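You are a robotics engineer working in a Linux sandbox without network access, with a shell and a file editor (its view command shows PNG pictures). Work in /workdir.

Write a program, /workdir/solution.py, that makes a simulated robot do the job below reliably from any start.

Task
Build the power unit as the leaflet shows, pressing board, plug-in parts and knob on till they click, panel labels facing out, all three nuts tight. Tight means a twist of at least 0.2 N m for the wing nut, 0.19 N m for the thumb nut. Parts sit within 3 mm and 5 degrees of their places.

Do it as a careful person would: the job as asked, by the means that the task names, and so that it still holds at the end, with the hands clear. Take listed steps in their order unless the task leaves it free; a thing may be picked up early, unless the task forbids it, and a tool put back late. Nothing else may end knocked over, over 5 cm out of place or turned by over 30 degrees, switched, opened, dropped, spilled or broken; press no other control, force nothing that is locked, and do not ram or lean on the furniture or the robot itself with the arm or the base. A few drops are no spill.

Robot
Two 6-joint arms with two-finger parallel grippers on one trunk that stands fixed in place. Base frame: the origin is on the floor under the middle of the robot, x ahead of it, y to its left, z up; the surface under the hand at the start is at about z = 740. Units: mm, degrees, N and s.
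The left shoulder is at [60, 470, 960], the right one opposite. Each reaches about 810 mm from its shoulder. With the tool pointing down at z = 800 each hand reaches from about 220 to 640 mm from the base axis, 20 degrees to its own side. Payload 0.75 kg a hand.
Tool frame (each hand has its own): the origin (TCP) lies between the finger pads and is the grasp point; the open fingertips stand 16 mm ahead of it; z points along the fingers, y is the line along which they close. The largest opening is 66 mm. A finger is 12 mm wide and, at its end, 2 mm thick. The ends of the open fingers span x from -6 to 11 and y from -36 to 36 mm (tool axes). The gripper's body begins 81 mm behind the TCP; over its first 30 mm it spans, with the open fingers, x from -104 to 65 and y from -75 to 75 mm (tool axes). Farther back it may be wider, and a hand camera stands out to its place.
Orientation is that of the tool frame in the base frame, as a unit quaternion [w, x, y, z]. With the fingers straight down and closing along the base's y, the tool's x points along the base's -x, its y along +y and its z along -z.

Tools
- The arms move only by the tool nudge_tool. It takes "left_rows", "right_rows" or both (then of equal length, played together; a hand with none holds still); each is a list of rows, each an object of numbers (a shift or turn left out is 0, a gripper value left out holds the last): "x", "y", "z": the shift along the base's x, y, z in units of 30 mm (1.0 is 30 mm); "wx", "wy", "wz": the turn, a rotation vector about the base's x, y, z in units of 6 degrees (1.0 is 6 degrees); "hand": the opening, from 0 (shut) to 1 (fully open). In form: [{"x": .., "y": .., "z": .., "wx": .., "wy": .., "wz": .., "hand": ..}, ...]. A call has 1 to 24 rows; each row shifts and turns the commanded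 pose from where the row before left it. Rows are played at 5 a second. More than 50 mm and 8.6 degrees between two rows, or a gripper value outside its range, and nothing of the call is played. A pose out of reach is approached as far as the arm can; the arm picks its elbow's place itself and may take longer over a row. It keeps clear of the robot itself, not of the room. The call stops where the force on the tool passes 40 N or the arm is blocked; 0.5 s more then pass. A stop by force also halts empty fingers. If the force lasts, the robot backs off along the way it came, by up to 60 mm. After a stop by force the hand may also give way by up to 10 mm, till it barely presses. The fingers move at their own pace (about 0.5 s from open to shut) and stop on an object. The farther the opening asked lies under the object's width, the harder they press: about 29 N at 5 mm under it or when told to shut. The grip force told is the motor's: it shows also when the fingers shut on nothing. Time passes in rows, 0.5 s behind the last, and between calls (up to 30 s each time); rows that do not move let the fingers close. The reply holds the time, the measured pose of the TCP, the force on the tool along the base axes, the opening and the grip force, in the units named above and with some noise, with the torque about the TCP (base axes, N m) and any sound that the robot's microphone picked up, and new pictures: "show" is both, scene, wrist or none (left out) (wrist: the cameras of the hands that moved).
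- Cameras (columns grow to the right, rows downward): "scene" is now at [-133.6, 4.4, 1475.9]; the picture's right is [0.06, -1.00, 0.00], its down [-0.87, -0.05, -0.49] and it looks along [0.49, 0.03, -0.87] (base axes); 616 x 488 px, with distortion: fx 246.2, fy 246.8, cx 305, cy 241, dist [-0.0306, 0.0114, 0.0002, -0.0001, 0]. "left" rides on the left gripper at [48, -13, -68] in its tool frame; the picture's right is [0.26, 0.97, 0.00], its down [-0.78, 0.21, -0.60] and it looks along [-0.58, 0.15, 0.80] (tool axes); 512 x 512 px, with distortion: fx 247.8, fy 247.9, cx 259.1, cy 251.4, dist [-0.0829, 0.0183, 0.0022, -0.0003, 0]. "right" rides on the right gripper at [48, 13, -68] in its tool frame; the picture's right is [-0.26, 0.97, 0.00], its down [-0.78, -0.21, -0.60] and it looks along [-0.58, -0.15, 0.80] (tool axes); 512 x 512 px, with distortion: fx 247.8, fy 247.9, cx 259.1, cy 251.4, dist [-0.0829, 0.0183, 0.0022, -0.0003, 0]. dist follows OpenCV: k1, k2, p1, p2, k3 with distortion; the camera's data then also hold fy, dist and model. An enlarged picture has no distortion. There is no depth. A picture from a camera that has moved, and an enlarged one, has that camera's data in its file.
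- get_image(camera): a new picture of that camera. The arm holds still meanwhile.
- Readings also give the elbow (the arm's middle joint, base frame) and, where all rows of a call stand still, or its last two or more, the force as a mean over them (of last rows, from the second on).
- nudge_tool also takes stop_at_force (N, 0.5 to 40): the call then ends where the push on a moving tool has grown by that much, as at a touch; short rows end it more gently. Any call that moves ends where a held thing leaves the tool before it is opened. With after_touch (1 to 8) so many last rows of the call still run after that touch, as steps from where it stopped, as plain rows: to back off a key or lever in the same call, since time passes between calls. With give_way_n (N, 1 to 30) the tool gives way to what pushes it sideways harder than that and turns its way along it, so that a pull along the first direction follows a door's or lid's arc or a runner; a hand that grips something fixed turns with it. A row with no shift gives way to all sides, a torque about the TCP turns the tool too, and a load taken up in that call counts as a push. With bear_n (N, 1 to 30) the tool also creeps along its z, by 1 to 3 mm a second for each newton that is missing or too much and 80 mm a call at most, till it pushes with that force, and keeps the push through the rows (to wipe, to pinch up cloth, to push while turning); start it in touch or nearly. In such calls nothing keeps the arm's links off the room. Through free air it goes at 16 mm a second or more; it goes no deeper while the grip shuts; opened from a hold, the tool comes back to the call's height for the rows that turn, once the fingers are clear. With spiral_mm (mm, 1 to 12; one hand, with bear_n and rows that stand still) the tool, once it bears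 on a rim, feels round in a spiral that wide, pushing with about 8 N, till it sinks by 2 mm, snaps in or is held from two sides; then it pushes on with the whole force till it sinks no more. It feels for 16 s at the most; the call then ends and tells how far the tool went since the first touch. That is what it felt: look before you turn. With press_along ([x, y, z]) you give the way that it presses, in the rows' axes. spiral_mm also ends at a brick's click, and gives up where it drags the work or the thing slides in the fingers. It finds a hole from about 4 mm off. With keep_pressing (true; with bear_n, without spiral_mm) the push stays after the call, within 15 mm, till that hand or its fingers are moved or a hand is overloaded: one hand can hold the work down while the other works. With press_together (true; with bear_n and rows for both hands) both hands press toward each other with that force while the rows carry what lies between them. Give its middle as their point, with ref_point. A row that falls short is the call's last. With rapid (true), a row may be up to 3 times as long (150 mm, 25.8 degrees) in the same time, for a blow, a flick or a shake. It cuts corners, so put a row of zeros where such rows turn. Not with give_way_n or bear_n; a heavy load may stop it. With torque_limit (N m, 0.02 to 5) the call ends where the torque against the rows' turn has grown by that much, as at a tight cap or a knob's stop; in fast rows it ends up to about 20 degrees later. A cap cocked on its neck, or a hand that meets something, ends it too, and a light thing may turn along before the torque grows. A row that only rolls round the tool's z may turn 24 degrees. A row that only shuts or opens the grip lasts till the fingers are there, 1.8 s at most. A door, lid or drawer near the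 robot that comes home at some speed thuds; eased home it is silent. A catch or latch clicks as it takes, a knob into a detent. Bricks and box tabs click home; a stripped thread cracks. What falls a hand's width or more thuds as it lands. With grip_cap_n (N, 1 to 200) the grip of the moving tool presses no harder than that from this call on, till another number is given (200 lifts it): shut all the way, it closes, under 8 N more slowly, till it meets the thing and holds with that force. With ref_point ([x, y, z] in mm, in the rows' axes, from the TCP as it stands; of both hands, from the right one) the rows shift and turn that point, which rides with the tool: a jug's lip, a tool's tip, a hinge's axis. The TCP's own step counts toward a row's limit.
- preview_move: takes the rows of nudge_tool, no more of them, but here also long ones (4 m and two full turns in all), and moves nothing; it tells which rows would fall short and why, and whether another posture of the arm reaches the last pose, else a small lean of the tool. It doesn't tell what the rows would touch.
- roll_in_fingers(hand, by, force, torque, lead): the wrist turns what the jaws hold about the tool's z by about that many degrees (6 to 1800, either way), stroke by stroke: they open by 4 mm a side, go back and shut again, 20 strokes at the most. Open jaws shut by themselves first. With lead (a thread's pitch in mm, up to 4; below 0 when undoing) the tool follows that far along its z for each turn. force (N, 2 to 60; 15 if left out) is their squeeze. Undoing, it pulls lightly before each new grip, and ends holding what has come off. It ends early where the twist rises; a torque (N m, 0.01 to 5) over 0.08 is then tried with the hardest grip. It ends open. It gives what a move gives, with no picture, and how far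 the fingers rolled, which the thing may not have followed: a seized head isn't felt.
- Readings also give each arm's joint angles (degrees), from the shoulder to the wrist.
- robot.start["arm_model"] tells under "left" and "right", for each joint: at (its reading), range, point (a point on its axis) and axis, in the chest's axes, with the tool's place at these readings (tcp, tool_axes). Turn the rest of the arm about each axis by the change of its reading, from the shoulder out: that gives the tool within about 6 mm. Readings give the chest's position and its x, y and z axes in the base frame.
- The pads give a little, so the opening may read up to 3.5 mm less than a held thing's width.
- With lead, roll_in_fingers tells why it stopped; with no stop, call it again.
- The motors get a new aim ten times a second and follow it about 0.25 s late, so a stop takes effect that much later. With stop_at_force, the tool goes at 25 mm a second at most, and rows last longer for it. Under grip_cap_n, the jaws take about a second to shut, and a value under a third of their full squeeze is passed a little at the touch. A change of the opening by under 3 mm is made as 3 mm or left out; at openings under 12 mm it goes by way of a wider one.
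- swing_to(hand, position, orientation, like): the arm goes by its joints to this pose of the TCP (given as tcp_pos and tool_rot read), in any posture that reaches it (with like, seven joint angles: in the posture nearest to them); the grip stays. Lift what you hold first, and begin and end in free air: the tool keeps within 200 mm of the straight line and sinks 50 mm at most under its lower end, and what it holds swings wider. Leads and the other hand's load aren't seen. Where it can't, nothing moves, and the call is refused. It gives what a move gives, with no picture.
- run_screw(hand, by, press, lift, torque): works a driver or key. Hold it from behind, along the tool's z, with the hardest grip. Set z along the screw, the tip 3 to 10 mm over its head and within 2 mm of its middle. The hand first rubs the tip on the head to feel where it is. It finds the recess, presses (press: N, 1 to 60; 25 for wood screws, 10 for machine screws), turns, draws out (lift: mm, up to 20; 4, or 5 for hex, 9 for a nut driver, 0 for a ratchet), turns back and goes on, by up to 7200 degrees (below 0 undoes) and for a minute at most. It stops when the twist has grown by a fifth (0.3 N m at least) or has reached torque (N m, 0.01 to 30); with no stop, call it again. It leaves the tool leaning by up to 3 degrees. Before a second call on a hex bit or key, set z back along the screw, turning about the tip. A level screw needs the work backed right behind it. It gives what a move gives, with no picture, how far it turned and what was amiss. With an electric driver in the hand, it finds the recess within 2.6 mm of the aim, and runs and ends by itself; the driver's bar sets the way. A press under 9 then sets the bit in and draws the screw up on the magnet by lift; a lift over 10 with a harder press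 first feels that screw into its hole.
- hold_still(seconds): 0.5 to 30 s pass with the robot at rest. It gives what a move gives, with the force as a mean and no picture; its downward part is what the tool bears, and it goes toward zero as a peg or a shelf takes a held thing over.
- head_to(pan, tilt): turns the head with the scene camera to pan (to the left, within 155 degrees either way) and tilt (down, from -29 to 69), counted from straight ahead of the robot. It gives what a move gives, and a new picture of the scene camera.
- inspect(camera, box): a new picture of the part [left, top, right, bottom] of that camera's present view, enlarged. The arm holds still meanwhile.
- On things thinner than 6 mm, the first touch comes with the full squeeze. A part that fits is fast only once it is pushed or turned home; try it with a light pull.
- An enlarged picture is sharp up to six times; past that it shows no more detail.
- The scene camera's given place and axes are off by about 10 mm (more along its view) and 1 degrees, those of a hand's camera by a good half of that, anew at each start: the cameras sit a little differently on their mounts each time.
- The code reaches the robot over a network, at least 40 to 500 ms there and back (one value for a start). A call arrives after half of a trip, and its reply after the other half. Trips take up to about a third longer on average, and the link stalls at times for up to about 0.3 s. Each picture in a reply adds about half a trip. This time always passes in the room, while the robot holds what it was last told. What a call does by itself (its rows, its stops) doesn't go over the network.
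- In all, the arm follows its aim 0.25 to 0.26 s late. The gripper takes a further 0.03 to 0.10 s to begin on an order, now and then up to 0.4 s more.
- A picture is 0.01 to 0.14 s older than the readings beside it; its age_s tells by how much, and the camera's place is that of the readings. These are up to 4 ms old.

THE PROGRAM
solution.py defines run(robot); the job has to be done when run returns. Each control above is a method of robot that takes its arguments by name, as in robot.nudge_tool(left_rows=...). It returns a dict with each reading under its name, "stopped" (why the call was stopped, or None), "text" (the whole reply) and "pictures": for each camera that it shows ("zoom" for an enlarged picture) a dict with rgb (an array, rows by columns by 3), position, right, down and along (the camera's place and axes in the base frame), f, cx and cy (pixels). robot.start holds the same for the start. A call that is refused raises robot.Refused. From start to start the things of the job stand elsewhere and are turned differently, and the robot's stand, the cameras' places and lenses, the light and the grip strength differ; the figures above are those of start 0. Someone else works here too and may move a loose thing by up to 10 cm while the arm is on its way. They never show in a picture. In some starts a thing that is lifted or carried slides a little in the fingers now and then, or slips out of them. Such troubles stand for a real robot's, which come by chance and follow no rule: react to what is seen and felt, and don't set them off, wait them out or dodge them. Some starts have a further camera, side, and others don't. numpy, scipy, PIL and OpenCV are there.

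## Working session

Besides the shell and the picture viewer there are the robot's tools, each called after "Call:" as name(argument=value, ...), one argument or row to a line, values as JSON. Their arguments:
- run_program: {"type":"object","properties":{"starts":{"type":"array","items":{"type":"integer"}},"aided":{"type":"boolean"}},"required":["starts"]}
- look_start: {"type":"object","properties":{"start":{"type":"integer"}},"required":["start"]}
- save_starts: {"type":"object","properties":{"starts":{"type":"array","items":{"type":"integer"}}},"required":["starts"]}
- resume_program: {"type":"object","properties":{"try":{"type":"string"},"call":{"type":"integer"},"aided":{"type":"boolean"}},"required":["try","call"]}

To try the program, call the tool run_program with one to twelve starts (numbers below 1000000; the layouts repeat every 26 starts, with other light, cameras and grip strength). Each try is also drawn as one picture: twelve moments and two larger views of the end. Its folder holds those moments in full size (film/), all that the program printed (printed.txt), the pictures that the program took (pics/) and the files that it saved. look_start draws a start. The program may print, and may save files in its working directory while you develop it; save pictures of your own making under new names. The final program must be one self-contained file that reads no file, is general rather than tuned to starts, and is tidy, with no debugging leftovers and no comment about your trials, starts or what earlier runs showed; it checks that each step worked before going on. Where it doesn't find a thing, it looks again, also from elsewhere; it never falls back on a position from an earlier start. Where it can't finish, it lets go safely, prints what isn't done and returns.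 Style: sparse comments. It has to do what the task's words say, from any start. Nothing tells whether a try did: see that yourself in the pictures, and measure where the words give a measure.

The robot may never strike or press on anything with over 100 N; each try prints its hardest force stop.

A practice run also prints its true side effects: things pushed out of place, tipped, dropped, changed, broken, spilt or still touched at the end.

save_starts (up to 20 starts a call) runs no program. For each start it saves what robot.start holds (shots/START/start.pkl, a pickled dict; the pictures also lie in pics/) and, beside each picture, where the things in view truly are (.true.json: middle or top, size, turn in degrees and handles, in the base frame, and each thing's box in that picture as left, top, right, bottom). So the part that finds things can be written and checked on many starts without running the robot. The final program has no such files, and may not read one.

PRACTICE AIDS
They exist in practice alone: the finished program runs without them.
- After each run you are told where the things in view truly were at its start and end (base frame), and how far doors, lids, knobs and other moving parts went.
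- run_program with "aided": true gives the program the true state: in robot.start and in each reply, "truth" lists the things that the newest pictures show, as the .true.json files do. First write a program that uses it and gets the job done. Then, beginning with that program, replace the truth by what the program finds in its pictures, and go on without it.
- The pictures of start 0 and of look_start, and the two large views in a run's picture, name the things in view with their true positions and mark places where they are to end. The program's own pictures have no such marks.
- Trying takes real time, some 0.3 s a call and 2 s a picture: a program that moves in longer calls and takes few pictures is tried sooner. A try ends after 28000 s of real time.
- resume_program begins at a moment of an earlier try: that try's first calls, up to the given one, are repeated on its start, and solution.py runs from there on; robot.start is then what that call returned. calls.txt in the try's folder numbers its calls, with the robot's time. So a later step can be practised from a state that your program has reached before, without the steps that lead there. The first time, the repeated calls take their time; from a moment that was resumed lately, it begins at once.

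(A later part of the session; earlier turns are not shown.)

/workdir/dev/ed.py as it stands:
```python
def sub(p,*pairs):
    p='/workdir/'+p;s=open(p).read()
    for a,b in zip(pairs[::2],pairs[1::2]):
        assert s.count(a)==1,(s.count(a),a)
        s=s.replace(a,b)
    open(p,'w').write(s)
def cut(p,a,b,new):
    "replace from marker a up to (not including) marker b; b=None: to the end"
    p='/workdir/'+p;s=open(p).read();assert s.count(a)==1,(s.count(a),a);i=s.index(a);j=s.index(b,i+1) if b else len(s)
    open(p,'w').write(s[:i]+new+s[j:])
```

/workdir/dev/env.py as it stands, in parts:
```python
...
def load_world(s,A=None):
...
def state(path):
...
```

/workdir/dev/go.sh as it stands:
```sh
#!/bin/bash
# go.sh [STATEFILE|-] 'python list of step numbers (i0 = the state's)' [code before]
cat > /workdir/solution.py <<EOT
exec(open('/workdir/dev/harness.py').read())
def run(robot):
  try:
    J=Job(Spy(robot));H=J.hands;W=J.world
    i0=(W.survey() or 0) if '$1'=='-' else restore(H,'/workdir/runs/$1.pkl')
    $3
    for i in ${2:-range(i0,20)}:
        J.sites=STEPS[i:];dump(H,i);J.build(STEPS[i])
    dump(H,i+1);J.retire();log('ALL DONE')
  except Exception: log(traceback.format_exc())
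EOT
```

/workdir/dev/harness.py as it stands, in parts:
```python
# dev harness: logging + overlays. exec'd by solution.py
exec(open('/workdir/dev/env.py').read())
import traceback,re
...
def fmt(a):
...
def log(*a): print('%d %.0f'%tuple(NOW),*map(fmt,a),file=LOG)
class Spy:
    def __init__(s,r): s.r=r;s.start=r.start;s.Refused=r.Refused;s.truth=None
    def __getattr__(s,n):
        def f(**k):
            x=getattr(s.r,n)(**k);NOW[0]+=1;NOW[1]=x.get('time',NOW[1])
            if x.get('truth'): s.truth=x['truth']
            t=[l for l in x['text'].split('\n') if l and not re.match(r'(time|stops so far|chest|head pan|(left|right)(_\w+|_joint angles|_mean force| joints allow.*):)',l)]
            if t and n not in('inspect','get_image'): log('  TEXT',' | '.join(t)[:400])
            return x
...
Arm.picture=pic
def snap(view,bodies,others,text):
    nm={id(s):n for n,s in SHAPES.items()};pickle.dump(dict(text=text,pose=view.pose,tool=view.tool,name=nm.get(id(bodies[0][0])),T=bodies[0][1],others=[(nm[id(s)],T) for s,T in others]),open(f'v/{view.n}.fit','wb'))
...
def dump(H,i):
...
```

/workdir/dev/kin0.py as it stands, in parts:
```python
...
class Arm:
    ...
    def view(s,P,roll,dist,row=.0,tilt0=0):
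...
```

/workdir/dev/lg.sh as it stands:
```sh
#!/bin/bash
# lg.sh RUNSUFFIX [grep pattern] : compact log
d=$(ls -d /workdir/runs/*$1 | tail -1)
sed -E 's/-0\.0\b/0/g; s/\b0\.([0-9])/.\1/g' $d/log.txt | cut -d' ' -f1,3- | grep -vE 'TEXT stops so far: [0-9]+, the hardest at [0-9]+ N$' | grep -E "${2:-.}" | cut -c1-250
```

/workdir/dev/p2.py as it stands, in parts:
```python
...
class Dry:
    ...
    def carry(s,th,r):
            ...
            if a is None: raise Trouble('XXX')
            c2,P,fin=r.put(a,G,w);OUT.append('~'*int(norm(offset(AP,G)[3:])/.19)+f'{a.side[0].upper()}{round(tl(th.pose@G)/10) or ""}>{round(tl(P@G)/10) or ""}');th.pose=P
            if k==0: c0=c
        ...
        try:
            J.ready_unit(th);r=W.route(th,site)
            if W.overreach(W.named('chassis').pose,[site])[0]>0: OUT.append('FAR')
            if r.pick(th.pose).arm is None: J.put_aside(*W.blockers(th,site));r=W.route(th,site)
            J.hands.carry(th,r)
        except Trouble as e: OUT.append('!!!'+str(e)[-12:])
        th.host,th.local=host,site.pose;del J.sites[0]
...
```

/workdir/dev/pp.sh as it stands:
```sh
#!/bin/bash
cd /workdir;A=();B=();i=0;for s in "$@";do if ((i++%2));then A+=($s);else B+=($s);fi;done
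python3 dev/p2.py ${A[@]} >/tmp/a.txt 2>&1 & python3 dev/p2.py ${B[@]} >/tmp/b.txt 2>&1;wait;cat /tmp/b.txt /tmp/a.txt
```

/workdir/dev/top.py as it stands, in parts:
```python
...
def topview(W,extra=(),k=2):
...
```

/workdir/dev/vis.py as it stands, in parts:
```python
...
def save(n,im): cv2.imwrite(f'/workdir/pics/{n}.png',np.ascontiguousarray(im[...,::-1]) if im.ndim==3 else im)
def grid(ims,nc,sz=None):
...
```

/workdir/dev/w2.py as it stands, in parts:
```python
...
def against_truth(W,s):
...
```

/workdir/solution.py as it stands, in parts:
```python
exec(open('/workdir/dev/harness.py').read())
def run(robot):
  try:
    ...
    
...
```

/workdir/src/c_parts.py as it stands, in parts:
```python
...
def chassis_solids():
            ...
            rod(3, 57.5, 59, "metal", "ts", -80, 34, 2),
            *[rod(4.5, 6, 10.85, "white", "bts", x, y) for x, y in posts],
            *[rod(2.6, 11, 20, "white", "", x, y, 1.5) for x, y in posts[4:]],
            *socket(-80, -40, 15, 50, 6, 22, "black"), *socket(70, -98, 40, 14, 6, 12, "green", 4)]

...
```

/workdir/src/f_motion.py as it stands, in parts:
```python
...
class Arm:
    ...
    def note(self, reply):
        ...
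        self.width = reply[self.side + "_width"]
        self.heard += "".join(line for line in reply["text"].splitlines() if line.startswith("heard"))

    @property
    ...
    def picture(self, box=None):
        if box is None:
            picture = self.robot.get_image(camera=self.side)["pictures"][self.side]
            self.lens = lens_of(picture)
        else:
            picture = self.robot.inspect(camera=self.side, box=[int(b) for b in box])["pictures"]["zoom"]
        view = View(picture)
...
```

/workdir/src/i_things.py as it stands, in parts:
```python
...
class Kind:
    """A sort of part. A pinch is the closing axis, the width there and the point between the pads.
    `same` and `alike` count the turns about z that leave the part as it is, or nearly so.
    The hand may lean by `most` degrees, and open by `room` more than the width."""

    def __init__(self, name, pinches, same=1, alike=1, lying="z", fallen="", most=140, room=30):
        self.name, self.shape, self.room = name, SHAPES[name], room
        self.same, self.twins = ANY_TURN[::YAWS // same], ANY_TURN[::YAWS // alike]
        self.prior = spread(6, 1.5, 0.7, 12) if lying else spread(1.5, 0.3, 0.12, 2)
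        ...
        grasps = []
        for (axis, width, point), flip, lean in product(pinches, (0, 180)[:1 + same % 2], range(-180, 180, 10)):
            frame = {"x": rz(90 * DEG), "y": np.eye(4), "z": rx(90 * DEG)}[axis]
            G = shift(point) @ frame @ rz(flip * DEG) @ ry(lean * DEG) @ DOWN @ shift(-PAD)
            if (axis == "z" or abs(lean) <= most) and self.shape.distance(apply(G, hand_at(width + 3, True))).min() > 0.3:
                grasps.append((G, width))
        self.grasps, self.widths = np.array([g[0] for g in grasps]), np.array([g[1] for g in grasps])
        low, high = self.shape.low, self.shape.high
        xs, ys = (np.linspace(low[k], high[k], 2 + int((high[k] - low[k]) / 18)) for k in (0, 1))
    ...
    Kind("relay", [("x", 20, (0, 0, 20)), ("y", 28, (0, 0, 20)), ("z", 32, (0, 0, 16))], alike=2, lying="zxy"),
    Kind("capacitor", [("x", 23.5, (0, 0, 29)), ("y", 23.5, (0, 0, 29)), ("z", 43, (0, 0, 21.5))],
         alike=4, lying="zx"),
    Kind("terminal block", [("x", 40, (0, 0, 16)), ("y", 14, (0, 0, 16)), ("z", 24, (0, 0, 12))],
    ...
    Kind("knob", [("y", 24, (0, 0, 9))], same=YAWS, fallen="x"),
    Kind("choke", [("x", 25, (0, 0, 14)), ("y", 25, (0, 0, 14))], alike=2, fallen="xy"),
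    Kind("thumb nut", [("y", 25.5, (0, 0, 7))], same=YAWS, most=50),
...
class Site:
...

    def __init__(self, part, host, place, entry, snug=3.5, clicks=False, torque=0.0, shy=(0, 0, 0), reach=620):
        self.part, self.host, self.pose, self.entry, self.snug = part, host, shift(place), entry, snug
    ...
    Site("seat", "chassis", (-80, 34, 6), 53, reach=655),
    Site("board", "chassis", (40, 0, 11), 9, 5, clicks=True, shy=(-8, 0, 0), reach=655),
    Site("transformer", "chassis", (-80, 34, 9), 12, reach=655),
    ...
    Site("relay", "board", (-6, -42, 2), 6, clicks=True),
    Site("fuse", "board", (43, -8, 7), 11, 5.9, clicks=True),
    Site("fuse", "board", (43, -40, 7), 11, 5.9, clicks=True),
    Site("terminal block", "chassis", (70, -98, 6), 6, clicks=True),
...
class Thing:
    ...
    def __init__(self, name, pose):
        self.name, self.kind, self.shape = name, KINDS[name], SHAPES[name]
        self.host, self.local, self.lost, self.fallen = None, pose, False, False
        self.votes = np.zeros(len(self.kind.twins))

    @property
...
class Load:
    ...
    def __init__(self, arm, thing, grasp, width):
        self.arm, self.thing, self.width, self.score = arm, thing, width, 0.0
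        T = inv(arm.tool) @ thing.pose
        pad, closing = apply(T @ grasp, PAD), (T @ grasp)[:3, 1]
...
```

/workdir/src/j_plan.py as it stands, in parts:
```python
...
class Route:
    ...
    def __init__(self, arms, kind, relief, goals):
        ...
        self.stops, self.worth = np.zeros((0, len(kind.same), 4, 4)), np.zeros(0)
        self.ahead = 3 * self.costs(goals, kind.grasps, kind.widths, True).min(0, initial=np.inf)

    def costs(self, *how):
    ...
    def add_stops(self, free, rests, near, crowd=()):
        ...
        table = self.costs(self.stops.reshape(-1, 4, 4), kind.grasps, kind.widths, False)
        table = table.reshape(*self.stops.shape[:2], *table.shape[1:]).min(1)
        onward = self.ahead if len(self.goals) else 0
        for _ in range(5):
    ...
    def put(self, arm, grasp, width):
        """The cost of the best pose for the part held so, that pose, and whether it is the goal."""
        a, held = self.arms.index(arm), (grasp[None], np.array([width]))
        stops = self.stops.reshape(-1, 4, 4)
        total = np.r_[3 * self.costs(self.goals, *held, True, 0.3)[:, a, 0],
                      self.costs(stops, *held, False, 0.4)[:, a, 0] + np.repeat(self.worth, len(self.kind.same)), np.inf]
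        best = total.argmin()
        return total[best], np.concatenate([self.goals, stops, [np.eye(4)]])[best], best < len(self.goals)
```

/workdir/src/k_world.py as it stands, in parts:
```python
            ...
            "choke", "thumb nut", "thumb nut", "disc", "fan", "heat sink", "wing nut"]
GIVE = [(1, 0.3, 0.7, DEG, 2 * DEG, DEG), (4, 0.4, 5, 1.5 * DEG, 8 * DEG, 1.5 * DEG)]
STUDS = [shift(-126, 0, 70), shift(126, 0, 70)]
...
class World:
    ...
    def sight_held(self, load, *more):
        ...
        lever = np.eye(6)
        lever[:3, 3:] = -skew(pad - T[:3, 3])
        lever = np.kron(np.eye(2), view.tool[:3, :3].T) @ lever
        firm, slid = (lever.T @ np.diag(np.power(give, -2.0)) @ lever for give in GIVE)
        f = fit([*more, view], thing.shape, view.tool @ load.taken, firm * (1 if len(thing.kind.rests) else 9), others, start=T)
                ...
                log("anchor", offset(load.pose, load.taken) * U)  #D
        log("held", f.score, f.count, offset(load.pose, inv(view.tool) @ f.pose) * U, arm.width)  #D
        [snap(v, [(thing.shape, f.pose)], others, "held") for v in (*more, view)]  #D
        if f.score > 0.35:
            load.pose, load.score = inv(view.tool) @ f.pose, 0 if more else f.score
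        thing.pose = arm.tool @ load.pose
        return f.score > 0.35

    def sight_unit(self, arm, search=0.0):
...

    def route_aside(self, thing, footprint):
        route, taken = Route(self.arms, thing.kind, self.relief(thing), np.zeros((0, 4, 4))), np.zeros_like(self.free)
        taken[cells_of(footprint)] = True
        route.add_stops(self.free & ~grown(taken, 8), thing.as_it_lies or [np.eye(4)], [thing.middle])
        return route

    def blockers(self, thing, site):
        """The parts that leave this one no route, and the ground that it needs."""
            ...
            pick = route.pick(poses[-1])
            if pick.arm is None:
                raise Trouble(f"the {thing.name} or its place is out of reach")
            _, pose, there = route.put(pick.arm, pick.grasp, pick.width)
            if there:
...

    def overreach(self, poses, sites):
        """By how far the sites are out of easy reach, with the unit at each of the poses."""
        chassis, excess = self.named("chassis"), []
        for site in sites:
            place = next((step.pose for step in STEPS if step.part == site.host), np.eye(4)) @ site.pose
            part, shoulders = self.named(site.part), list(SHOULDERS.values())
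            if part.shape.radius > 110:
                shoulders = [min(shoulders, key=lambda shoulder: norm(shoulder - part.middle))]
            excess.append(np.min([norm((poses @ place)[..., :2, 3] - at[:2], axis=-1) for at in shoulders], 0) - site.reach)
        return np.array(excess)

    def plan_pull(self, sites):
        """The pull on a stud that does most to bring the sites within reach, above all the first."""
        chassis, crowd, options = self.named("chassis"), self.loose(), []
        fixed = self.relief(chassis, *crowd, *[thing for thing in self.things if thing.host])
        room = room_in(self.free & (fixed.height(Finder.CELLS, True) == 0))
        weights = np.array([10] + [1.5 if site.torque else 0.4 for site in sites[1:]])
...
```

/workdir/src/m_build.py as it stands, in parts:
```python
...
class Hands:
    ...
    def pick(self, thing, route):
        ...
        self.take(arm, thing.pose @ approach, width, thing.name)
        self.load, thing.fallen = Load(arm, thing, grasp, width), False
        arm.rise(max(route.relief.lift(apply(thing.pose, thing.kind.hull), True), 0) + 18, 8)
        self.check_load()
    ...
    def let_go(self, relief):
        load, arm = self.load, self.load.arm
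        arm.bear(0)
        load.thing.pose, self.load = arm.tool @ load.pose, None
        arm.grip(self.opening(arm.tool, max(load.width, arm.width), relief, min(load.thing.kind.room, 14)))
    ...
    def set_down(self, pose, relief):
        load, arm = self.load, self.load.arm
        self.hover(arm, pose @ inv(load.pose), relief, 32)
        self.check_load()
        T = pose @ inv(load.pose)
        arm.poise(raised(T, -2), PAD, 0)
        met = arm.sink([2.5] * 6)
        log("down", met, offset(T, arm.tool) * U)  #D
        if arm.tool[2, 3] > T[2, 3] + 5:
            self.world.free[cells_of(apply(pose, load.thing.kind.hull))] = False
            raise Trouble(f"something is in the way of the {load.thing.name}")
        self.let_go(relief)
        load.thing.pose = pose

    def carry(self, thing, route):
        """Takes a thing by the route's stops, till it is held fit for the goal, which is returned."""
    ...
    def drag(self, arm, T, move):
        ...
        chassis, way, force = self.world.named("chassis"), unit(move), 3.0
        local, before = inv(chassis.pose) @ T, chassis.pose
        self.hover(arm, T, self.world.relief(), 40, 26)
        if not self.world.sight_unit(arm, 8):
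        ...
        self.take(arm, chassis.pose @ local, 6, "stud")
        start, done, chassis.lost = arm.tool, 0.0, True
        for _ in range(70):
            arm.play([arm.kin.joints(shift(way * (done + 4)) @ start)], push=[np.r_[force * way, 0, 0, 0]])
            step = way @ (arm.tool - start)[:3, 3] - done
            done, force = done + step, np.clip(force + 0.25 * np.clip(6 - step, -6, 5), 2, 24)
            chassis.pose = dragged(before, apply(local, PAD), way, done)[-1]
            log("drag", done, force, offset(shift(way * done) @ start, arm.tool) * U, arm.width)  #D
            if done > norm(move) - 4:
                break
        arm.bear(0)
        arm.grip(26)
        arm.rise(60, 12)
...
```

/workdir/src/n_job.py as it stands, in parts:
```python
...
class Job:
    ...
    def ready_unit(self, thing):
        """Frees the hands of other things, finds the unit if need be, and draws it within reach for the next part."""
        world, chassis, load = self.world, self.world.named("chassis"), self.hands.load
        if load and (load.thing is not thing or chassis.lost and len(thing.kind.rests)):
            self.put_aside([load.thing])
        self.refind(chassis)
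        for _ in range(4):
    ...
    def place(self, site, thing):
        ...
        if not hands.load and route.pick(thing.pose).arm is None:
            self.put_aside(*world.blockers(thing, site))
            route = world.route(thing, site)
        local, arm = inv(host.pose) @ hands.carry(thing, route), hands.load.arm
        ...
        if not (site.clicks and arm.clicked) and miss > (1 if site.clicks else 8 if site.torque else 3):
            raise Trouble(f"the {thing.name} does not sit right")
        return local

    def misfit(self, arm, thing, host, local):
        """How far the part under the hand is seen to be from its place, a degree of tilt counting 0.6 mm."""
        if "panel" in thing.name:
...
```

```bash
cd /workdir && cat > /tmp/e.py <<'E'
import sys;sys.path.insert(0,'/workdir/dev')
from ed import *
sub('src/c_parts.py','rod(4.5, 6, 10.85,','rod(4.5, 6, 11.55,','rod(2.6, 11, 20,','rod(2.6, 11.7, 20,')
sub('src/i_things.py',
'''Site("board", "chassis", (40, 0, 11), 9, 5,''','''Site("board", "chassis", (40, 0, 11.7), 9, 4.3,''',
'snug=3.5, clicks','snug=3.2, clicks',
'(43, -8, 7), 11, 5.9','(43, -8, 7), 11, 5.7','(43, -40, 7), 11, 5.9','(43, -40, 7), 11, 5.7',
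'''    The hand may lean by `most` degrees, and open by `room` more than the width."""

    def __init__(self, name, pinches, same=1, alike=1, lying="z", fallen="", most=140, room=30):
        self.name, self.shape, self.room = name, SHAPES[name], room
''','''    The hand may lean by `most` degrees, and open by `room` more than the width. A part that `rolls` does so in the grip."""

    def __init__(self, name, pinches, same=1, alike=1, lying="z", fallen="", most=140, room=30, rolls=False):
        self.name, self.shape, self.room, self.rolls = name, SHAPES[name], room, rolls
''',
'''frame = {"x": rz(90 * DEG), "y": np.eye(4), "z": rx(90 * DEG)}[axis]''','''frame = rx(90 * DEG) if axis == "z" else rz({"x": 90, "y": 0}.get(axis, axis) * DEG)''',
'''A pinch is the closing axis, the width''','''A pinch is the closing axis (or its angle from y), the width''',
'''         alike=4, lying="zx"),''','''         alike=4, lying="zx", rolls=True),''',
'''[("x", 25, (0, 0, 14)), ("y", 25, (0, 0, 14))], alike=2, fallen="xy"),''','''[(101.25, 25, (0, 0, 14)), (11.25, 25, (0, 0, 14))], alike=2, fallen="xy", rolls=True),''',
'''        self.arm, self.thing, self.width, self.score = arm, thing, width, 0.0
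''','''        self.arm, self.thing, self.width, self.score, self.seen = arm, thing, width, 0.0, False
''')
sub('src/j_plan.py',
'''        a, held = self.arms.index(arm), (grasp[None], np.array([width]))
        stops = self.stops.reshape(-1, 4, 4)
        total = np.r_[3 * self.costs(self.goals, *held, True, 0.3)[:, a, 0],
                      self.costs(stops, *held, False, 0.4)[:, a, 0] + np.repeat(self.worth, len(self.kind.same)), np.inf]
        best = total.argmin()
''','''        a, stops, worth = self.arms.index(arm), self.stops.reshape(-1, 4, 4), np.repeat(self.worth, len(self.kind.same))
        held, total = (grasp[None], np.array([width])), np.inf
        for grace in (0, 2, 5):
            total = np.minimum(total, 0.4 * grace + np.r_[3 * self.costs(raised(self.goals, min(grace, 2)), *held, True, 0.3)[:, a, 0],
                                                          self.costs(raised(stops, grace), *held, False, 0.4)[:, a, 0] + worth, np.inf])
        best = total.argmin()
''')
sub('src/f_motion.py',
'''        self.heard += "".join(line for line in reply["text"].splitlines() if line.startswith("heard"))
''','''        self.listen(reply)

    def listen(self, reply):
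        self.heard += "".join(line for line in reply["text"].splitlines() if line.startswith("heard"))
        return reply
''',
'''self.robot.get_image(camera=self.side)["pictures"]''','''self.listen(self.robot.get_image(camera=self.side))["pictures"]''',
'''self.robot.inspect(camera=self.side, box=[int(b) for b in box])["pictures"]''','''self.listen(self.robot.inspect(camera=self.side, box=[int(b) for b in box]))["pictures"]''')
sub('src/k_world.py',
'''GIVE = [(1, 0.3, 0.7, DEG, 2 * DEG, DEG), (4, 0.4, 5, 1.5 * DEG, 8 * DEG, 1.5 * DEG)]''',
'''GIVE = np.array([(1, 0.3, 0.7, 1, 2, 1), (4, 0.4, 5, 1.5, 8, 1.5), (5, 1.5, 5, 8, 12, 8)]) * np.repeat((1, DEG), 3)
SWINGS = [(0, a, 0) for a in (0, -6, 6, -15, 15, -30, 30)]
SKEWS = [(0, a, 0) for a in (-60, -45, 45, 60)] + [(x, 0, z) for x, z in product((0, -12, 12), repeat=2)]''')
cut('src/k_world.py','        firm, slid = (lever','        log("held"','''        roll = thing.kind.rolls * 4 * DEG * np.r_[0, 0, 0, T[:3, 2]]
        firm, slid, askew = (np.linalg.inv(lever @ np.diag(give ** 2) @ lever.T + np.outer(roll, roll)) for give in GIVE)
        f = max((fit([*more, view], thing.shape, view.tool @ load.taken, firm * (1 if len(thing.kind.rests) else 9), others,
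                     start=T @ rz(a * DEG)) for a in (0, -7, 7)[:1 + 2 * thing.kind.rolls]), key=lambda f: f.score)
        for prior, swings, poor, gain in ((slid, SWINGS, 1 if more else max(0.9 * load.score, 0.5), -0.02 if more else 0.06),
                                          (askew, SKEWS, 0.45, 0.12)):
            if f.score < poor:
                other = max((fit([*more, view], thing.shape, about(pad, turn(view.tool[:3, :3] @ swing * DEG)) @ T, prior,
                                 others, search=11) for swing in swings), key=lambda f: f.score)
                if other.score > max(f.score + gain, 0.35):
                    f, load.taken = other, inv(view.tool) @ other.pose
                    log("anchor", offset(load.pose, load.taken) * U)  #D
''')
sub('src/k_world.py',
'''        lever[:3, 3:] = -skew(pad - T[:3, 3])
        lever = np.kron(np.eye(2), view.tool[:3, :3].T) @ lever
''','''        lever[:3, 3:] = skew(pad - T[:3, 3])
        lever = lever @ np.kron(np.eye(2), view.tool[:3, :3])
''',
'''        if f.score > 0.35:
            load.pose, load.score = inv(view.tool) @ f.pose, 0 if more else f.score
        thing.pose = arm.tool @ load.pose
        return f.score > 0.35
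''','''        load.seen = f.score > 0.35
        if load.seen:
            load.pose, load.score = inv(view.tool) @ f.pose, 0 if more else f.score
        thing.pose = arm.tool @ load.pose
        return load.seen
''',
'''            if part.shape.radius > 110:
''','''            if part.one_handed:
''',
'''        route.add_stops(self.free & ~grown(taken, 8), thing.as_it_lies or [np.eye(4)], [thing.middle])
''','''        route.add_stops(self.free & ~grown(taken, 8), thing.as_it_lies or [np.eye(4)], [thing.middle])
''')
sub('src/i_things.py','''        self.votes = np.zeros(len(self.kind.twins))
''','''        self.votes, self.one_handed = np.zeros(len(self.kind.twins)), self.shape.radius > 110
''')
cut('src/m_build.py','        start, done, chassis.lost = arm.tool','        arm.bear(0)\n        arm.grip(26)','''        start, done, chassis.lost = arm.tool, 0.0, True
        for _ in range(70):
            before, ahead = arm.tool, shift(way * (done + 4)) @ start
            arm.play([arm.kin.joints(ahead)], push=[np.r_[force * way + (ahead - before)[:3, 3] * (0.15, 0.15, 0), 0, 0, 0]])
            step = (apply(arm.tool, PAD) - apply(before, PAD)) * (1, 1, 0)
            done, force = done + step @ way, np.clip(force + 0.25 * np.clip(6 - step @ way, -6, 5), 1.5, 24)
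            chassis.pose = dragged(chassis.pose, apply(local, PAD), unit(step), norm(step))[-1]
            log("drag", done, force, offset(shift(way * done) @ start, arm.tool) * U, arm.width)  #D
            if done > norm(move) - 4:
                break
''')
sub('src/m_build.py','''        local, before = inv(chassis.pose) @ T, chassis.pose
''','''        local = inv(chassis.pose) @ T
''',
'''        self.hover(arm, pose @ inv(load.pose), relief, 32)
        self.check_load()
        T = pose @ inv(load.pose)
        arm.poise(raised(T, -2), PAD, 0)
        met = arm.sink([2.5] * 6)
        log("down", met, offset(T, arm.tool) * U)  #D
        if arm.tool[2, 3] > T[2, 3] + 5:
''','''        self.hover(arm, pose @ inv(load.pose), relief, 32)
        if not load.held:
            raise Trouble(f"the {load.thing.name} has slipped")
        load.thing.lost = not self.world.sight_held(load)
        T = pose @ inv(load.pose)
        if load.seen:
            arm.poise(raised(T, -2), PAD, 0)
        for _ in range(2):
            if arm.tool[2, 3] > T[2, 3] + 1.5:
                arm.sink([2.5] * 18)
        log("down", offset(T, arm.tool) * U)  #D
        if load.seen and arm.tool[2, 3] > T[2, 3] + 5:
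''')
sub('src/n_job.py',
'''        """Frees the hands of other things, finds the unit if need be, and draws it within reach for the next part."""
        world, chassis, load = self.world, self.world.named("chassis"), self.hands.load
        if load and (load.thing is not thing or chassis.lost and len(thing.kind.rests)):
            self.put_aside([load.thing])
''','''        """Frees the hands where it can, finds the unit if need be, and draws it within reach for the next part."""
        world, chassis, load = self.world, self.world.named("chassis"), self.hands.load
        if load and (load.thing is not thing or world.has_room_for(load)):
            self.put_aside([load.thing])
''',
'''            self.put_aside(*world.blockers(thing, site))
''','''            thing.one_handed = True
            self.put_aside(*world.blockers(thing, site))
''')
sub('src/k_world.py','''    def blockers(self''','''    def has_room_for(self, load):
        return (len(load.thing.kind.rests) and
                self.route_aside(load.thing).put(load.arm, inv(load.pose), load.width)[0] < np.inf)

    def blockers(self''','''def route_aside(self, thing, footprint):''','''def route_aside(self, thing, footprint=np.zeros((0, 3))):''')
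sub('dev/harness.py','''if t and n not in('inspect','get_image'): log(''','''if n in('inspect','get_image'): t=[l for l in t if 'heard' in l]
            if t: log(''','''def snap(''','''TR=open('trace.txt','w',buffering=1);_nudge=Arm.nudge
def nudge(s,steps,*a,**k):
    try: _nudge(s,steps,*a,**k)
    finally: print(NOW[0],s.side[0],len(steps),fmt(np.sum(steps,0)[:3]),fmt(apply(s.tool,PAD)),fmt(s.q/DEG),fmt(np.array(s.reply[s.side+'_ft_force'])),s.width,file=TR)
Arm.nudge=nudge
def snap(''')
E
python3 /tmp/e.py; grep -n "def raised" -A4 src/a_geom.py; grep -n "def unit" -A3 src/a_geom.py; grep -n "def skew" -A3 src/a_geom.py; cat dev/w2.py
```

```text
64:def raised(T, height):
65-    return shift(0, 0, height) @ T
66-
67-
68-def rotvec(T):
96:def unit(v):
97-    return v / (norm(v, axis=-1, keepdims=True) + 1e-12)
98-
99-
100:def skew(v):
101-    return np.array([[0, -v[2], v[1]], [v[2], 0, -v[0]], [-v[1], v[0], 0]])
exec(open('/workdir/dev/env.py').read())
def against_truth(W,s):
    TR=truth(s%26);txt=''
    for t in W.things:
        c=t.middle;m=[x for k,x in TR.items() if t.name in k and (t.name!='transformer' or 'ring' in k)]
        if m:
            x=min(m,key=lambda x:norm(c-x['centre']));e=norm(c-x['centre']);y=wrap(heading(t.pose[:,0])-x['yaw']*DEG)/DEG
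            if e>4: txt+=f' {t.name}!{e:.0f}'
            if t.shape.radius>70 and abs(y)>3: txt+=f' {t.name}!yaw{y:.0f}'
    return txt
if __name__=='__main__':
  for a in sys.argv[1:]:
    if a.isdigit(): s=int(a);A,V=survey_data(s)
    else: s=int(a.split('start')[1]);A,V=run_views(a)
    for h,x in A.items(): x.kin=Kinematics(h)
    for v in V: v.arm.locate(v)
    W=World(list(A.values()));t0=time.process_time();W.learn(V);t1=time.process_time();NOTES.clear();m=W.recognise(V,LANDMARKS+SUNDRIES)
    print(s,round(t1-t0),round(time.process_time()-t1),m,' '.join(NOTES),'|',against_truth(W,s))
    pickle.dump(({h:(x.kin.mount,x.kin.errors) for h,x in A.items()},[(t.name,t.pose) for t in W.things],W.leaflet,W.free),open(f'/workdir/dev/W{s%26}.pkl','wb'))
```

```bash
cd /workdir && cat > /tmp/e.py <<'E'
import sys;sys.path.insert(0,'/workdir/dev')
from ed import *
sub('src/n_job.py','''            thing.one_handed = True
''','')
sub('src/k_world.py','''            if pick.arm is None:
''','''            if pick.arm is None:
                thing.one_handed = thing.shape.radius > 70
''')
sub('dev/p2.py','''        try:
            J.ready_unit(th)''','''        for attempt in range(3):
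          try:
            J.ready_unit(th)''','''            J.hands.carry(th,r)
        except Trouble''','''            J.hands.carry(th,r);break
          except Trouble''')
E
python3 /tmp/e.py; cat > dev/w3.py <<'E'
# cache the surveyed world of runs: w3.py RUN...
exec(open('/workdir/dev/w2.py').read().split("if __name__")[0])
for r in sys.argv[1:]:
    s=int(r.split('start')[1]);A,W=state(r+'/state56')
    try: print(s,against_truth(W,s) if s<26 else '')
    except FileNotFoundError: pass
    pickle.dump(({h:(x.kin.mount,x.kin.errors) for h,x in A.items()},[(t.name,t.pose) for t in W.things],W.leaflet,W.free),open(f'/workdir/dev/W{s%26}.pkl','wb'))
E
python3 dev/w3.py $(cd runs; ls -d 037_*); time dev/pp.sh 17 19 24 4 13 21
```

```text
10  board!5 front panel!4 rear panel!4 fuse!5 fuse!5 relay!6 capacitor!6 capacitor!4 choke!5 fan!5 heat sink!7
11  lid!10 board!5 chassis!8 seat!8 front panel!10 rear panel!10 fuse!6 fuse!6 transformer!8 relay!6 capacitor!6 capacitor!6 choke!6 disc!8 fan!6 heat sink!5
13  lid!11 board!10 chassis!9 seat!8 front panel!12 rear panel!12 fuse!7 fuse!7 transformer!7 relay!6 capacitor!8 capacitor!8 choke!6 disc!7 fan!7 heat sink!10
14  lid!5 board!5 chassis!5 seat!5 front panel!5 rear panel!5 fuse!5 fuse!5 transformer!5 relay!5 capacitor!4 capacitor!5 choke!4 disc!4 fan!5 heat sink!5
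15  lid!6 board!9 chassis!9 seat!8 front panel!8 rear panel!8 fuse!10 fuse!10 transformer!8 relay!10 capacitor!10 capacitor!10 choke!10 disc!9 fan!10 heat sink!9
16 
17  lid!9 board!6 chassis!5 seat!5 front panel!9 rear panel!9 transformer!5 capacitor!7 capacitor!7 choke!5 fan!7 heat sink!5
19  lid!8 chassis!4 seat!4 front panel!8 rear panel!8 transformer!6 fan!4
21  board!4 fan!4
8 
17 10  sea:L> boa:!!!out of reach[r20 -155,41]{discR>}[r10 45,-78]R2>2 tra:R>L> dis:R>L> win:R>L> cho:R>L> cap:~~L5>5L4>5L>(9.3) cap:R4>5L> hea:R1>1 rel:~R4>5L>(4.1) fus:R1>1 fus:R1>1 ter:R>R4>5L>(4.2) fan:R>L> fro:L> rea:[l0 -58,16]L> lid:L> kno:R1>1 thu:R>L> thu:R> moved 97 -5
24 8  sea:L> boa:!!!out of reach{tranL>}{knobR>}[l30 -116,-31]R2>2 tra:L> dis:L> win:R1>1 cho:R1>1 cap:R4>5L> cap:R5>4L> hea:R>L> rel:R>R4>5L>(4.4) fus:R>L> fus:L2>2 ter:R>R4>5R1>1(4.3) fan:R> fro:L> rea:L> lid:L> kno:R2>2 thu:R> thu:[l10 23,87]R>L> moved 87 16
13 9  sea:L2>2 boa:{tranL>}{discL>}R4>4L2>2(4.9) tra:L3>3 dis:L2>2 win:[l10 -126,34]R1>1L> cho:R>L> cap:R>R4>5L>(4.1) cap:R>R4>5L>(4.2) hea:[l30 -145,-39]R2>2L1>1 rel:R>R4>5L>(4.3) fus:R>L> fus:L2>2 ter:R>R4>5L>(4.2) fan:R>L> fro:L> rea:L1>1 lid:L> kno:R1>1L> thu:R2>2L> thu:[l10 0,40]R>L> moved 129 -10
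19 7  sea:L> boa:R1>1L2>2 tra:L> dis:L> win:R>L> cho:R>L> cap:R4>5L> cap:R4>5L> hea:R>L1>1 rel:R>R4>5L>(4.1) fus:L1>1 fus:L> ter:L>L4>5L>(3.9) fan:R>L> fro:L> rea:L> lid:L> kno:R>L> thu:L1>1 thu:[l10 -35,35]R>L> moved 37 -10
4 13  sea:L> boa:{tranL>}{discR>}R>L> tra:L> dis:R>L> win:R1>1L> cho:R>L> cap:!!!out of reach!!!out of reach!!!out of reach cap:R2>2R4>5L>(4.7) hea:R>L2>2 rel:R4>5L> fus:L2>2 fus:L2>2 ter:R1>1 fan:R2>2L> fro:L> rea:L1>1 lid:L> kno:R2>2 thu:R>L> thu:[r20 -49,-49]R> moved 54 -13
21 14  sea:L> boa:{relaR1>1}{heatR>}{wingR>}R4>4L2>2(4.4) tra:L> dis:L> win:R>L> cho:R>L1>1 cap:L>L4>5L>(4.1) cap:!!!out of reach!!!out of reach!!!out of reach hea:R>L> rel:R4>5L>(3.7) fus:L> fus:L> ter:~R4>5L>(3.9) fan:R1>1L> fro:L> rea:L> lid:L> kno:R>L> thu:L1>1 thu:R>L> moved 0 0
real	0m35.905s
user	1m3.567s
sys	0m0.516s
```

View /workdir/pics/c1.png

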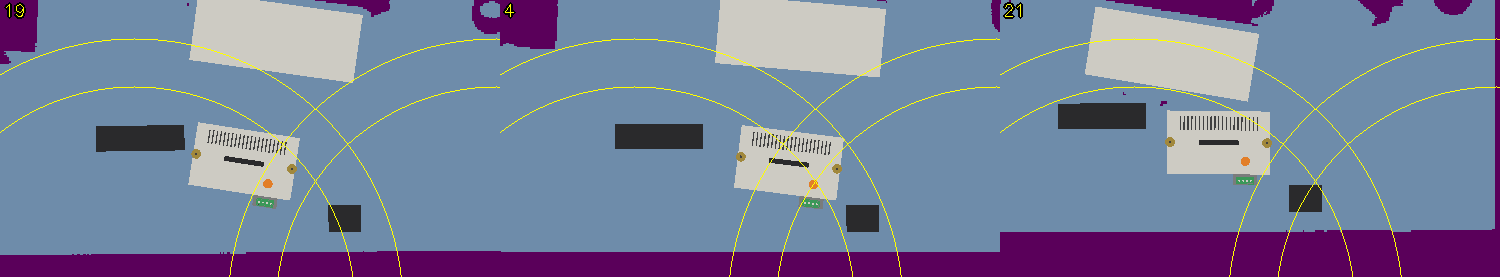

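```bash
cd /workdir && cat > dev/t1.py <<'E'
exec(open('/workdir/dev/top.py').read().split("if __name__")[0])
ims=[]
for s in (4,21,17):
    W=load_world(s);ims.append(topview(W,k=1.8));ch=W.named('chassis');b=W.named('board');b.host,b.local=ch,STEPS[1].pose
    th=max([t for t in W.things if t.name=='capacitor'],key=lambda t:min(norm((t.middle-a)[:2]) for a in SHOULDERS.values()))
    print(s,th.middle,[norm((th.middle-a)[:2]) for a in SHOULDERS.values()],heading(th.pose[:,2])/DEG,[heading(th.middle-a)/DEG for a in SHOULDERS.values()])
    for crowd in ([],W.loose(th),W.loose(th)+[ch,b]):
        r=W.route(th,STEPS[6],crowd);p=r.pick(th.pose);print(p.cost,p.arm and (p.arm.side,p.width,np.arccos(-(th.pose@p.approach)[2,2])/DEG,norm(offset(p.approach,p.grasp)[3:])/DEG))
save('c1',grid(ims,3))
E
python3 dev/t1.py
```

```text
4 [619.29  -8.82 752.99] [np.float64(736.2549114382593), np.float64(724.9058600079326)] 36.97820066689202 [np.float64(-40.56771391770548), np.float64(39.508455073002814)]
inf None
inf None
8.155796981386965 ('left', np.float64(43.0), np.float64(50.07964322506372), np.float64(11.999999999999984))
21 [634.57  95.12 752.4 ] [np.float64(686.0495086887671), np.float64(805.9066833948954)] -109.82031768953587 [np.float64(-33.122844546742726), np.float64(44.52496855384807)]
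inf None
inf None
5.516953468322754 ('left', np.float64(43.0), np.float64(29.90337244825196), np.float64(0.0))
17 [640.11  33.73 751.73] [np.float64(725.8470489842568), np.float64(768.2913556492706)] -96.3314453297004 [np.float64(-36.944822209030484), np.float64(40.969209128814924)]
inf None
inf None
9.130524111852301 ('left', np.float64(43.0), np.float64(49.84927078776403), np.float64(23.99999999999999))
```

View /workdir/pics/c1.png

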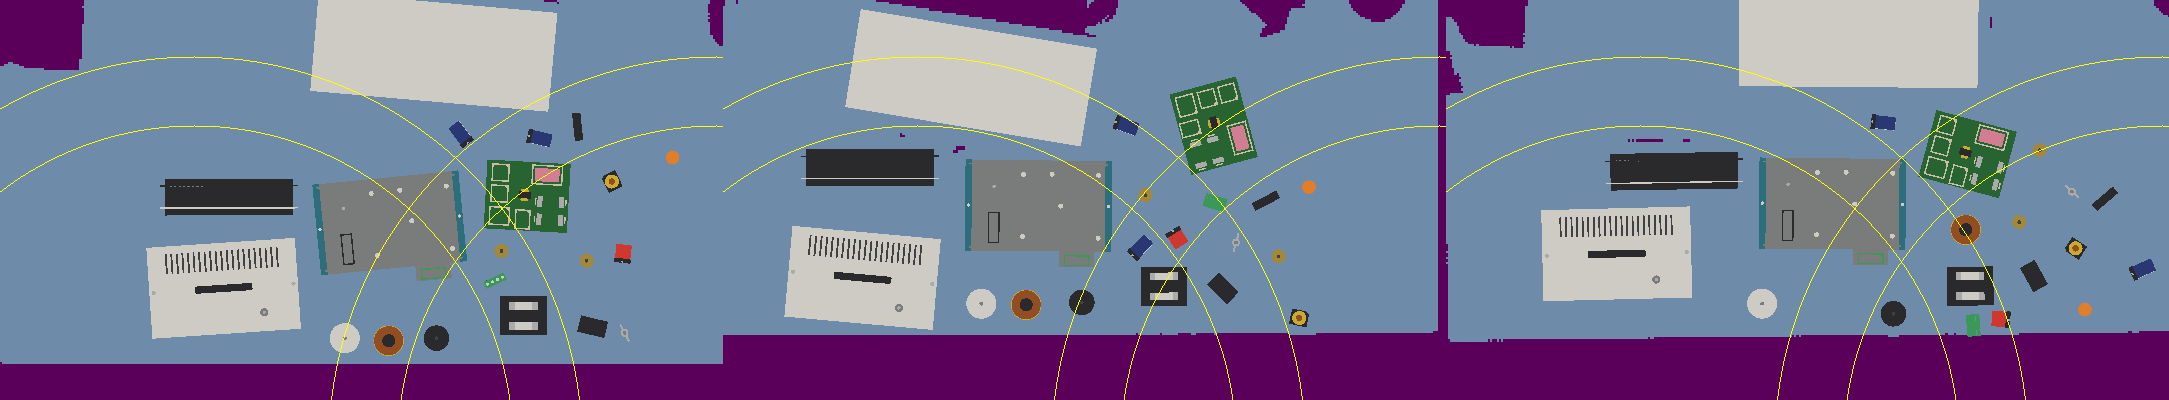

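```bash
cd /workdir && cat > /tmp/e.py <<'E'
import sys;sys.path.insert(0,'/workdir/dev')
from ed import *
sub('src/i_things.py','''        self.votes, self.one_handed = np.zeros(len(self.kind.twins)), self.shape.radius > 110
''','''        self.votes = np.zeros(len(self.kind.twins))
''','''self.host, self.local, self.lost, self.fallen = None, pose, False, False''','''self.host, self.local = None, pose
        self.lost = self.fallen = self.stranded = False''',
'''("z", 43, (0, 0, 21.5))],
         alike=4''','''("z", 43, (0, 0, 21.5)),
                       ("x", 26, (0, 0, 4.5), 2), ("y", 26, (0, 0, 4.5), 2)], alike=4''',
'''for (axis, width, point), flip''','''for (axis, width, point, *price), flip''',
'''grasps.append((G, width))
        self.grasps, self.widths = np.array([g[0] for g in grasps]), np.array([g[1] for g in grasps])
''','''grasps.append((G, width, sum(price)))
        self.grasps, self.widths, self.prices = (np.array([g[k] for g in grasps]) for k in range(3))
''','''the width there and the point between the pads.
''','''the width there, the point between the pads
    and, if it is a poor one, a price.
''')
sub('src/j_plan.py','''        self.ahead = 3 * self.costs(goals, kind.grasps, kind.widths, True).min(0, initial=np.inf)
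''','''        self.ahead = 3 * (self.costs(goals, kind.grasps, kind.widths, True).min(0, initial=np.inf) + kind.prices)
''','''*table.shape[1:]).min(1)
''','''*table.shape[1:]).min(1) + kind.prices
''')
sub('src/k_world.py','''thing.one_handed = thing.shape.radius > 70''','''thing.stranded = True''',
'''(askew, SKEWS, 0.45, 0.12)''','''(askew, [*SKEWS, *np.outer((-24, -12, 12, 24), view.tool[2, :3])], 0.45, 0.12)''')
cut('src/k_world.py','    def overreach','    def plan_pull','''    def overreach(self, poses, sites):
        """By how far the sites, or their parts, are out of easy reach, with the unit at each of the poses."""
        excess = []
        for site in sites:
            place = next((step.pose for step in STEPS if step.part == site.host), np.eye(4)) @ site.pose
            part = max((thing for thing in self.things if thing.name == site.part), key=lambda thing: thing.stranded)
            shoulders = sorted(SHOULDERS.values(), key=lambda shoulder: norm(shoulder - part.middle))
            if part.shape.radius > (70 if part.stranded else 110):
                del shoulders[1]
            excess.append(np.min([norm((poses @ place)[..., :2, 3] - at[:2], axis=-1) for at in shoulders], 0) - site.reach)
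            if part.stranded and len(shoulders) > 1:
                wrist = np.linalg.inv(poses) @ np.r_[part.middle + 65 * unit(shoulders[0] - part.middle), 1]
                excess[-1] = np.maximum(excess[-1], 70 - (abs(wrist[..., :2]) - UNIT_OUTLINE.max(0)[:2]).max(-1))
        return np.array(excess)

''')
sub('src/m_build.py','''        self.load, thing.fallen = Load(arm, thing, grasp, width), False
''','''        self.load, thing.fallen, thing.stranded = Load(arm, thing, grasp, width), False, False
''')
sub('dev/p2.py',"c2,P,fin=r.put(a,G,w);","c2,P,fin=r.put(a,G,w);th.stranded=False;")
E
python3 /tmp/e.py; dev/pp.sh 17 4 21 24
```

```text
17 9  sea:L> boa:!!!out of reach[r20 -155,41]{discR>}[r10 45,-78]R2>2 tra:R>L> dis:R>L> win:R>L> cho:R>L> cap:~~L5>5L4>5L>(9.3) cap:R4>5L> hea:R1>1 rel:~R4>5L>(4.1) fus:R1>1 fus:R1>1 ter:R>R4>5L>(4.2) fan:R>L> fro:L> rea:[l0 -58,16]L> lid:L> kno:R1>1 thu:R>L> thu:R> moved 97 -5
21 12  sea:L> boa:{relaR1>1}{heatR>}{wingR>}R4>4L2>2(4.4) tra:L> dis:L> win:R>L> cho:R>L1>1 cap:L>L4>5L>(4.1) cap:!!!out of reach[l0 -110,0]L3>3R4>5L>(5.5) hea:R>L> rel:R4>5L>(3.9) fus:L> fus:L> ter:~R4>5L>(4.0) fan:R1>1L> fro:L> rea:L> lid:L> kno:R>L> thu:L1>1 thu:R>L> moved 54 -27
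4 10  sea:L> boa:{tranL>}{discR>}R>L> tra:L> dis:R>L> win:R1>1L> cho:R>L> cap:~R4>4R4>5L>(8.6) cap:R2>2R4>5L>(4.7) hea:R>L2>2 rel:R4>5L> fus:L2>2 fus:L2>2 ter:R1>1 fan:R2>2L> fro:L> rea:L1>1 lid:L> kno:R2>2 thu:R>L> thu:[r20 -49,-49]R> moved 54 -13
24 10  sea:L> boa:!!!out of reach{tranL>}{knobR>}[l30 -116,-31]R2>2 tra:L> dis:L> win:R1>1 cho:R1>1 cap:R4>5L> cap:R5>4L> hea:R>L> rel:R>R4>5L>(4.4) fus:R>L> fus:L2>2 ter:R>R4>5R1>1(4.3) fan:R> fro:L> rea:L> lid:L> kno:R2>2 thu:R> thu:[l10 23,87]R>L> moved 87 16
```

```bash
cd /workdir && cat > dev/tw.sh <<'E'
#!/bin/bash
# tw.sh RUN : the last twists of each nut
/workdir/dev/lg.sh $1 'twist|####|nut \[| grip' | python3 -c "
import sys
cur=[]
for l in list(sys.stdin)+['0 ####']:
    w=l.split()
    if w[1]=='####':
        if any(isinstance(x,int) for x in cur):
            k=next((i for i,x in enumerate(cur) if isinstance(x,int) and x>=17),len(cur))
            print('$1'[-8:],*cur[max(k-3,0):][-${2:-30}:],'w',wd)
        cur=[]
    elif w[1]=='twist': cur.append(round(100*float(w[2])));wd=w[3]
    elif w[1]=='nut': cur.append('|')
"
E
for s in 8 10 11 13 14 15 16 21; do dev/tw.sh 037_start$s 45; done; dev/lg.sh 037_start16 'unit|held|sunk|sight| at ' | awk '$1>=1080 && $1<=1110 || $1>=1170 && $1<=1181' | cut -c1-80; python3 dev/sheet.py 037_start16 400 1170-1181
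```

```text
7_start8 5 9 7 17 28 w 12.80
7_start8 4 15 0 30 w 23.30
7_start8 2 -1 14 21 29 w 23.50
_start10 -3 0 12 21 20 29 w 12.30
_start10 0 5 6 25 26 31 w 23.50
_start10 14 14 6 28 w 23.50
_start11 10 13 16 17 17 24 22 33 w 12.70
_start13 2 -4 4 19 22 25 27 32 w 12.60
_start14 2 10 2 23 21 27 33 w 12.50
_start15 -3 13 2 20 19 30 w 12.30
_start15 -9 -7 12 18 16 13 14 27 27 w 23.40
_start16 0 15 15 17 18 23 | | 9 12 17 26 31 w 12.70
_start16 -3 11 4 26 31 w 23.50
_start16 16 13 16 26 24 31 w 23.50
_start21 10 8 7 18 24 30 w 12.40
1081 held .80 408 [0 0 .0 0 0 .0] 12.70
1082 unit .66 243 [.2 .8 -.9 .3 .2 -.2]
1085 held .76 410 [0 .0 .0 .0 -.1 .1] 12.70
1086 unit .62 210 [-.3 .2 -.3 .1 .1 .0]
1087 at [1.6 -.9 1.8 .4 -.3 0]
1091 at [0 -.8 -.4 -.1 .2 0]
1094 sunk [.1 -.5 7.3 0 .2 .3]
1097 held .81 411 [.0 0 .0 .0 .1 .1] 12.70
1098 unit .64 255 [.3 -.5 .8 -.3 -.2 -.1]
1101 held .77 354 [.2 .0 -.2 .0 .2 .1] 12.70
1102 unit .61 207 [.2 .8 -.8 .4 .2 .1]
1103 at [.1 -2.0 -.7 -.6 0 .0]
1107 at [.0 -1.0 -.1 -.1 -.3 .4]
1171 sunk [.3 -.2 7.7 .2 0 .3]
1173 sunk [0 -.5 6.4 -.3 .3 .1]
1175 held .65 194 [-.2 .0 -.2 .0 -2.0 .1] 12.70
1180 unit .66 279 [-.4 -.2 -.2 -.2 -.1 0]
1181 sight fuse .96 .93 367 [-.4 -.4 .5 0 .2 -.1]
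3
```

View /workdir/pics/c1.png

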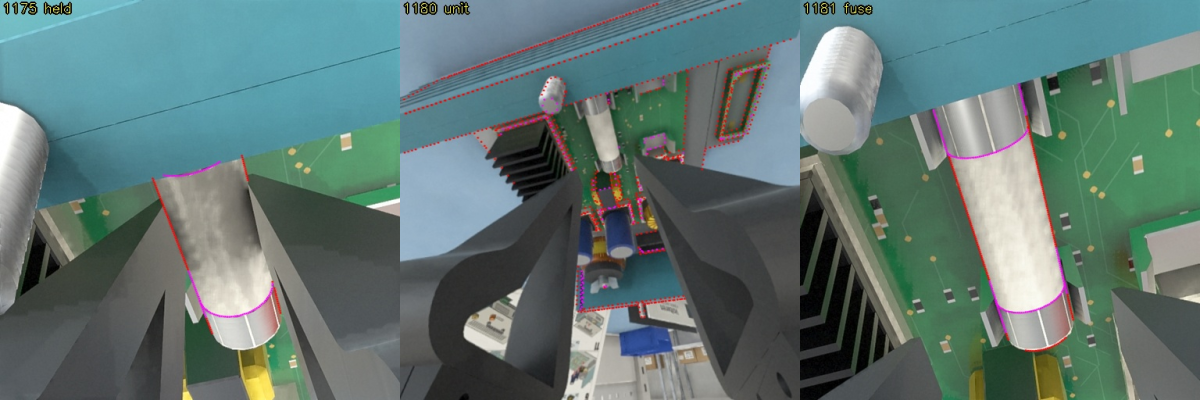

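```bash
cd /workdir && cat > dev/t1.py <<'E'
exec(open('/workdir/dev/env.py').read())
import os
r='037_start16';run='/workdir/runs/'+r
for n in sorted(int(os.path.basename(f)[:-4]) for f in glob.glob(run+'/v/*.fit')):
    if not 930<n<1210 or 1100<n<1170: continue
    F=pickle.load(open(f'{run}/v/{n}.fit','rb'))
    if F['text']=='unit': print(n,apply(F['T'],(83,-8,18)),F['T'][2,:2]*57.3,end='; ')
    if F['text']=='fuse': print('\nfuse',n,F['T'][:3,3])
E
python3 dev/t1.py; dev/lg.sh 037_start16 'unit|held|sunk|wigg| at |push' | awk '$1>=950 && $1<=992' | cut -c1-80
```

```text
947 [376.86  25.72 758.29] [0.05 0.1 ]; 951 [376.33  25.54 758.8 ] [0.15 0.01]; 969 [376.76  25.56 758.66] [0.07 0.07]; 973 [376.4   25.32 759.19] [0.28 0.09]; 991 [376.58  25.89 758.27] [0.09 0.09]; 1032 [376.89  25.72 758.12] [-0.12  0.17]; 1036 [377.16  25.42 758.09] [-0.18  0.07]; 1051 [377.08  25.57 758.38] [-0.16  0.09]; 1055 [377.    25.59 758.11] [-0.16  0.12]; 1068 [377.07  25.57 758.13] [-0.14  0.14]; 
fuse 1072 [ 362.89 -123.29  747.97]
1082 [377.05  26.45 757.01] [-0.3  -0.18]; 1086 [376.83  26.56 756.73] [-0.29 -0.31]; 1098 [376.97  26.17 757.68] [-0.19  0.03]; 1180 [376.67  26.62 756.67] [-0.35 -0.28]; 
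fuse 1181 [376.4   25.25 758.98]

fuse 1183 [ 326.86 -123.25  747.81]
1194 [377.12  26.38 757.38] [-0.23 -0.05]; 1198 [376.81  25.4  758.77] [0.13 0.13]; 1207 [376.59  25.61 758.04] [0.06 0.21]; 
fuse 1208 [349.18  41.63 758.12]
950 held .87 519 [.0 0 0 .0 .0 0] 28.90
951 unit .71 216 [-.6 -.2 .4 0 .1 .0]
952 at [-1.4 .9 -.5 -.1 -.3 -.1]
956 at [.1 -.9 1.0 -.1 0 .3]
960 at [2.0 2.2 9.2 .7 -.7 .3]
961 sunk [3.1 3.3 17.4 1.0 -1.0 .3]
962 wiggled [2.8 .1 11.6 .4 -.4 .0]
963 sunk [3.4 1.0 13.0 .5 -.5 .1]
964 wiggled [4.5 -3.4 6.8 .1 -.1 -.3]
965 sunk [4.0 -2.6 6.8 .2 -.2 .2]
966 wiggled [6.9 -6.1 6.0 .0 .1 -.4]
968 held .92 519 [0 0 0 .1 0 .2] 28.90
969 unit .81 287 [.4 .1 0 .0 -.1 .0]
972 held .88 520 [.0 0 0 .0 .0 0] 28.90
973 unit .75 210 [-.3 -.4 .2 -.2 .1 -.1]
974 at [-.9 -1.4 -2.7 -.3 .1 .4]
978 at [.6 .1 .1 .0 -.2 0]
982 sunk [.7 .6 .9 .2 -.3 .2]
983 push 8 [.8 .7 .9 .1 -.2 .2] [2.9 3.7 11.8]
984 held .85 445 [.1 .0 -.1 0 .2 .0] 28.90
985 push 14 [.6 .5 .8 -.2 .1 .2] [-2.0 -2.1 17.6]
986 held .85 444 [0 0 .0 .0 0 .0] 28.90
987 push 20 [.4 .1 -.3 -.6 .4 .2] [-5.2 -7.1 22.1]
991 unit .76 258 [.2 .6 -.6 .2 -.1 0]
```

```bash
cd /workdir && cat > /tmp/e.py <<'E'
import sys;sys.path.insert(0,'/workdir/dev')
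from ed import *
sub('src/n_job.py','''            raise Trouble(f"the {thing.name} does not sit right")
        return local
''','''            raise Trouble(f"the {thing.name} does not sit right")
        if thing.shape.radius > 70 and miss < 3:
            return moved(local, offset(local, inv(host.pose) @ thing.pose) * (1, 1, 0, 0, 0, 1))
        return local
''')
sub('dev/harness.py',"if x.get('truth'): s.truth=x['truth']","if x.get('truth') and n=='get_image': pickle.dump((NOW[0],x['truth']),TRUTH);TRUTH.flush()","class Spy:","TRUTH=open('truth.pkl','wb')\nclass Spy:","TRIES=3","TRIES=5")
E
python3 /tmp/e.py; dev/go.sh 037_start19/state89 '[1]'; python3 dev/lint.py
```

```text
attr? {'CORNER', 'SPREAD', 'setter', 'from_matrix', 'from_rotvec', 'CELLS'}
name? set() unused set()
2387 lines; long: 6
```

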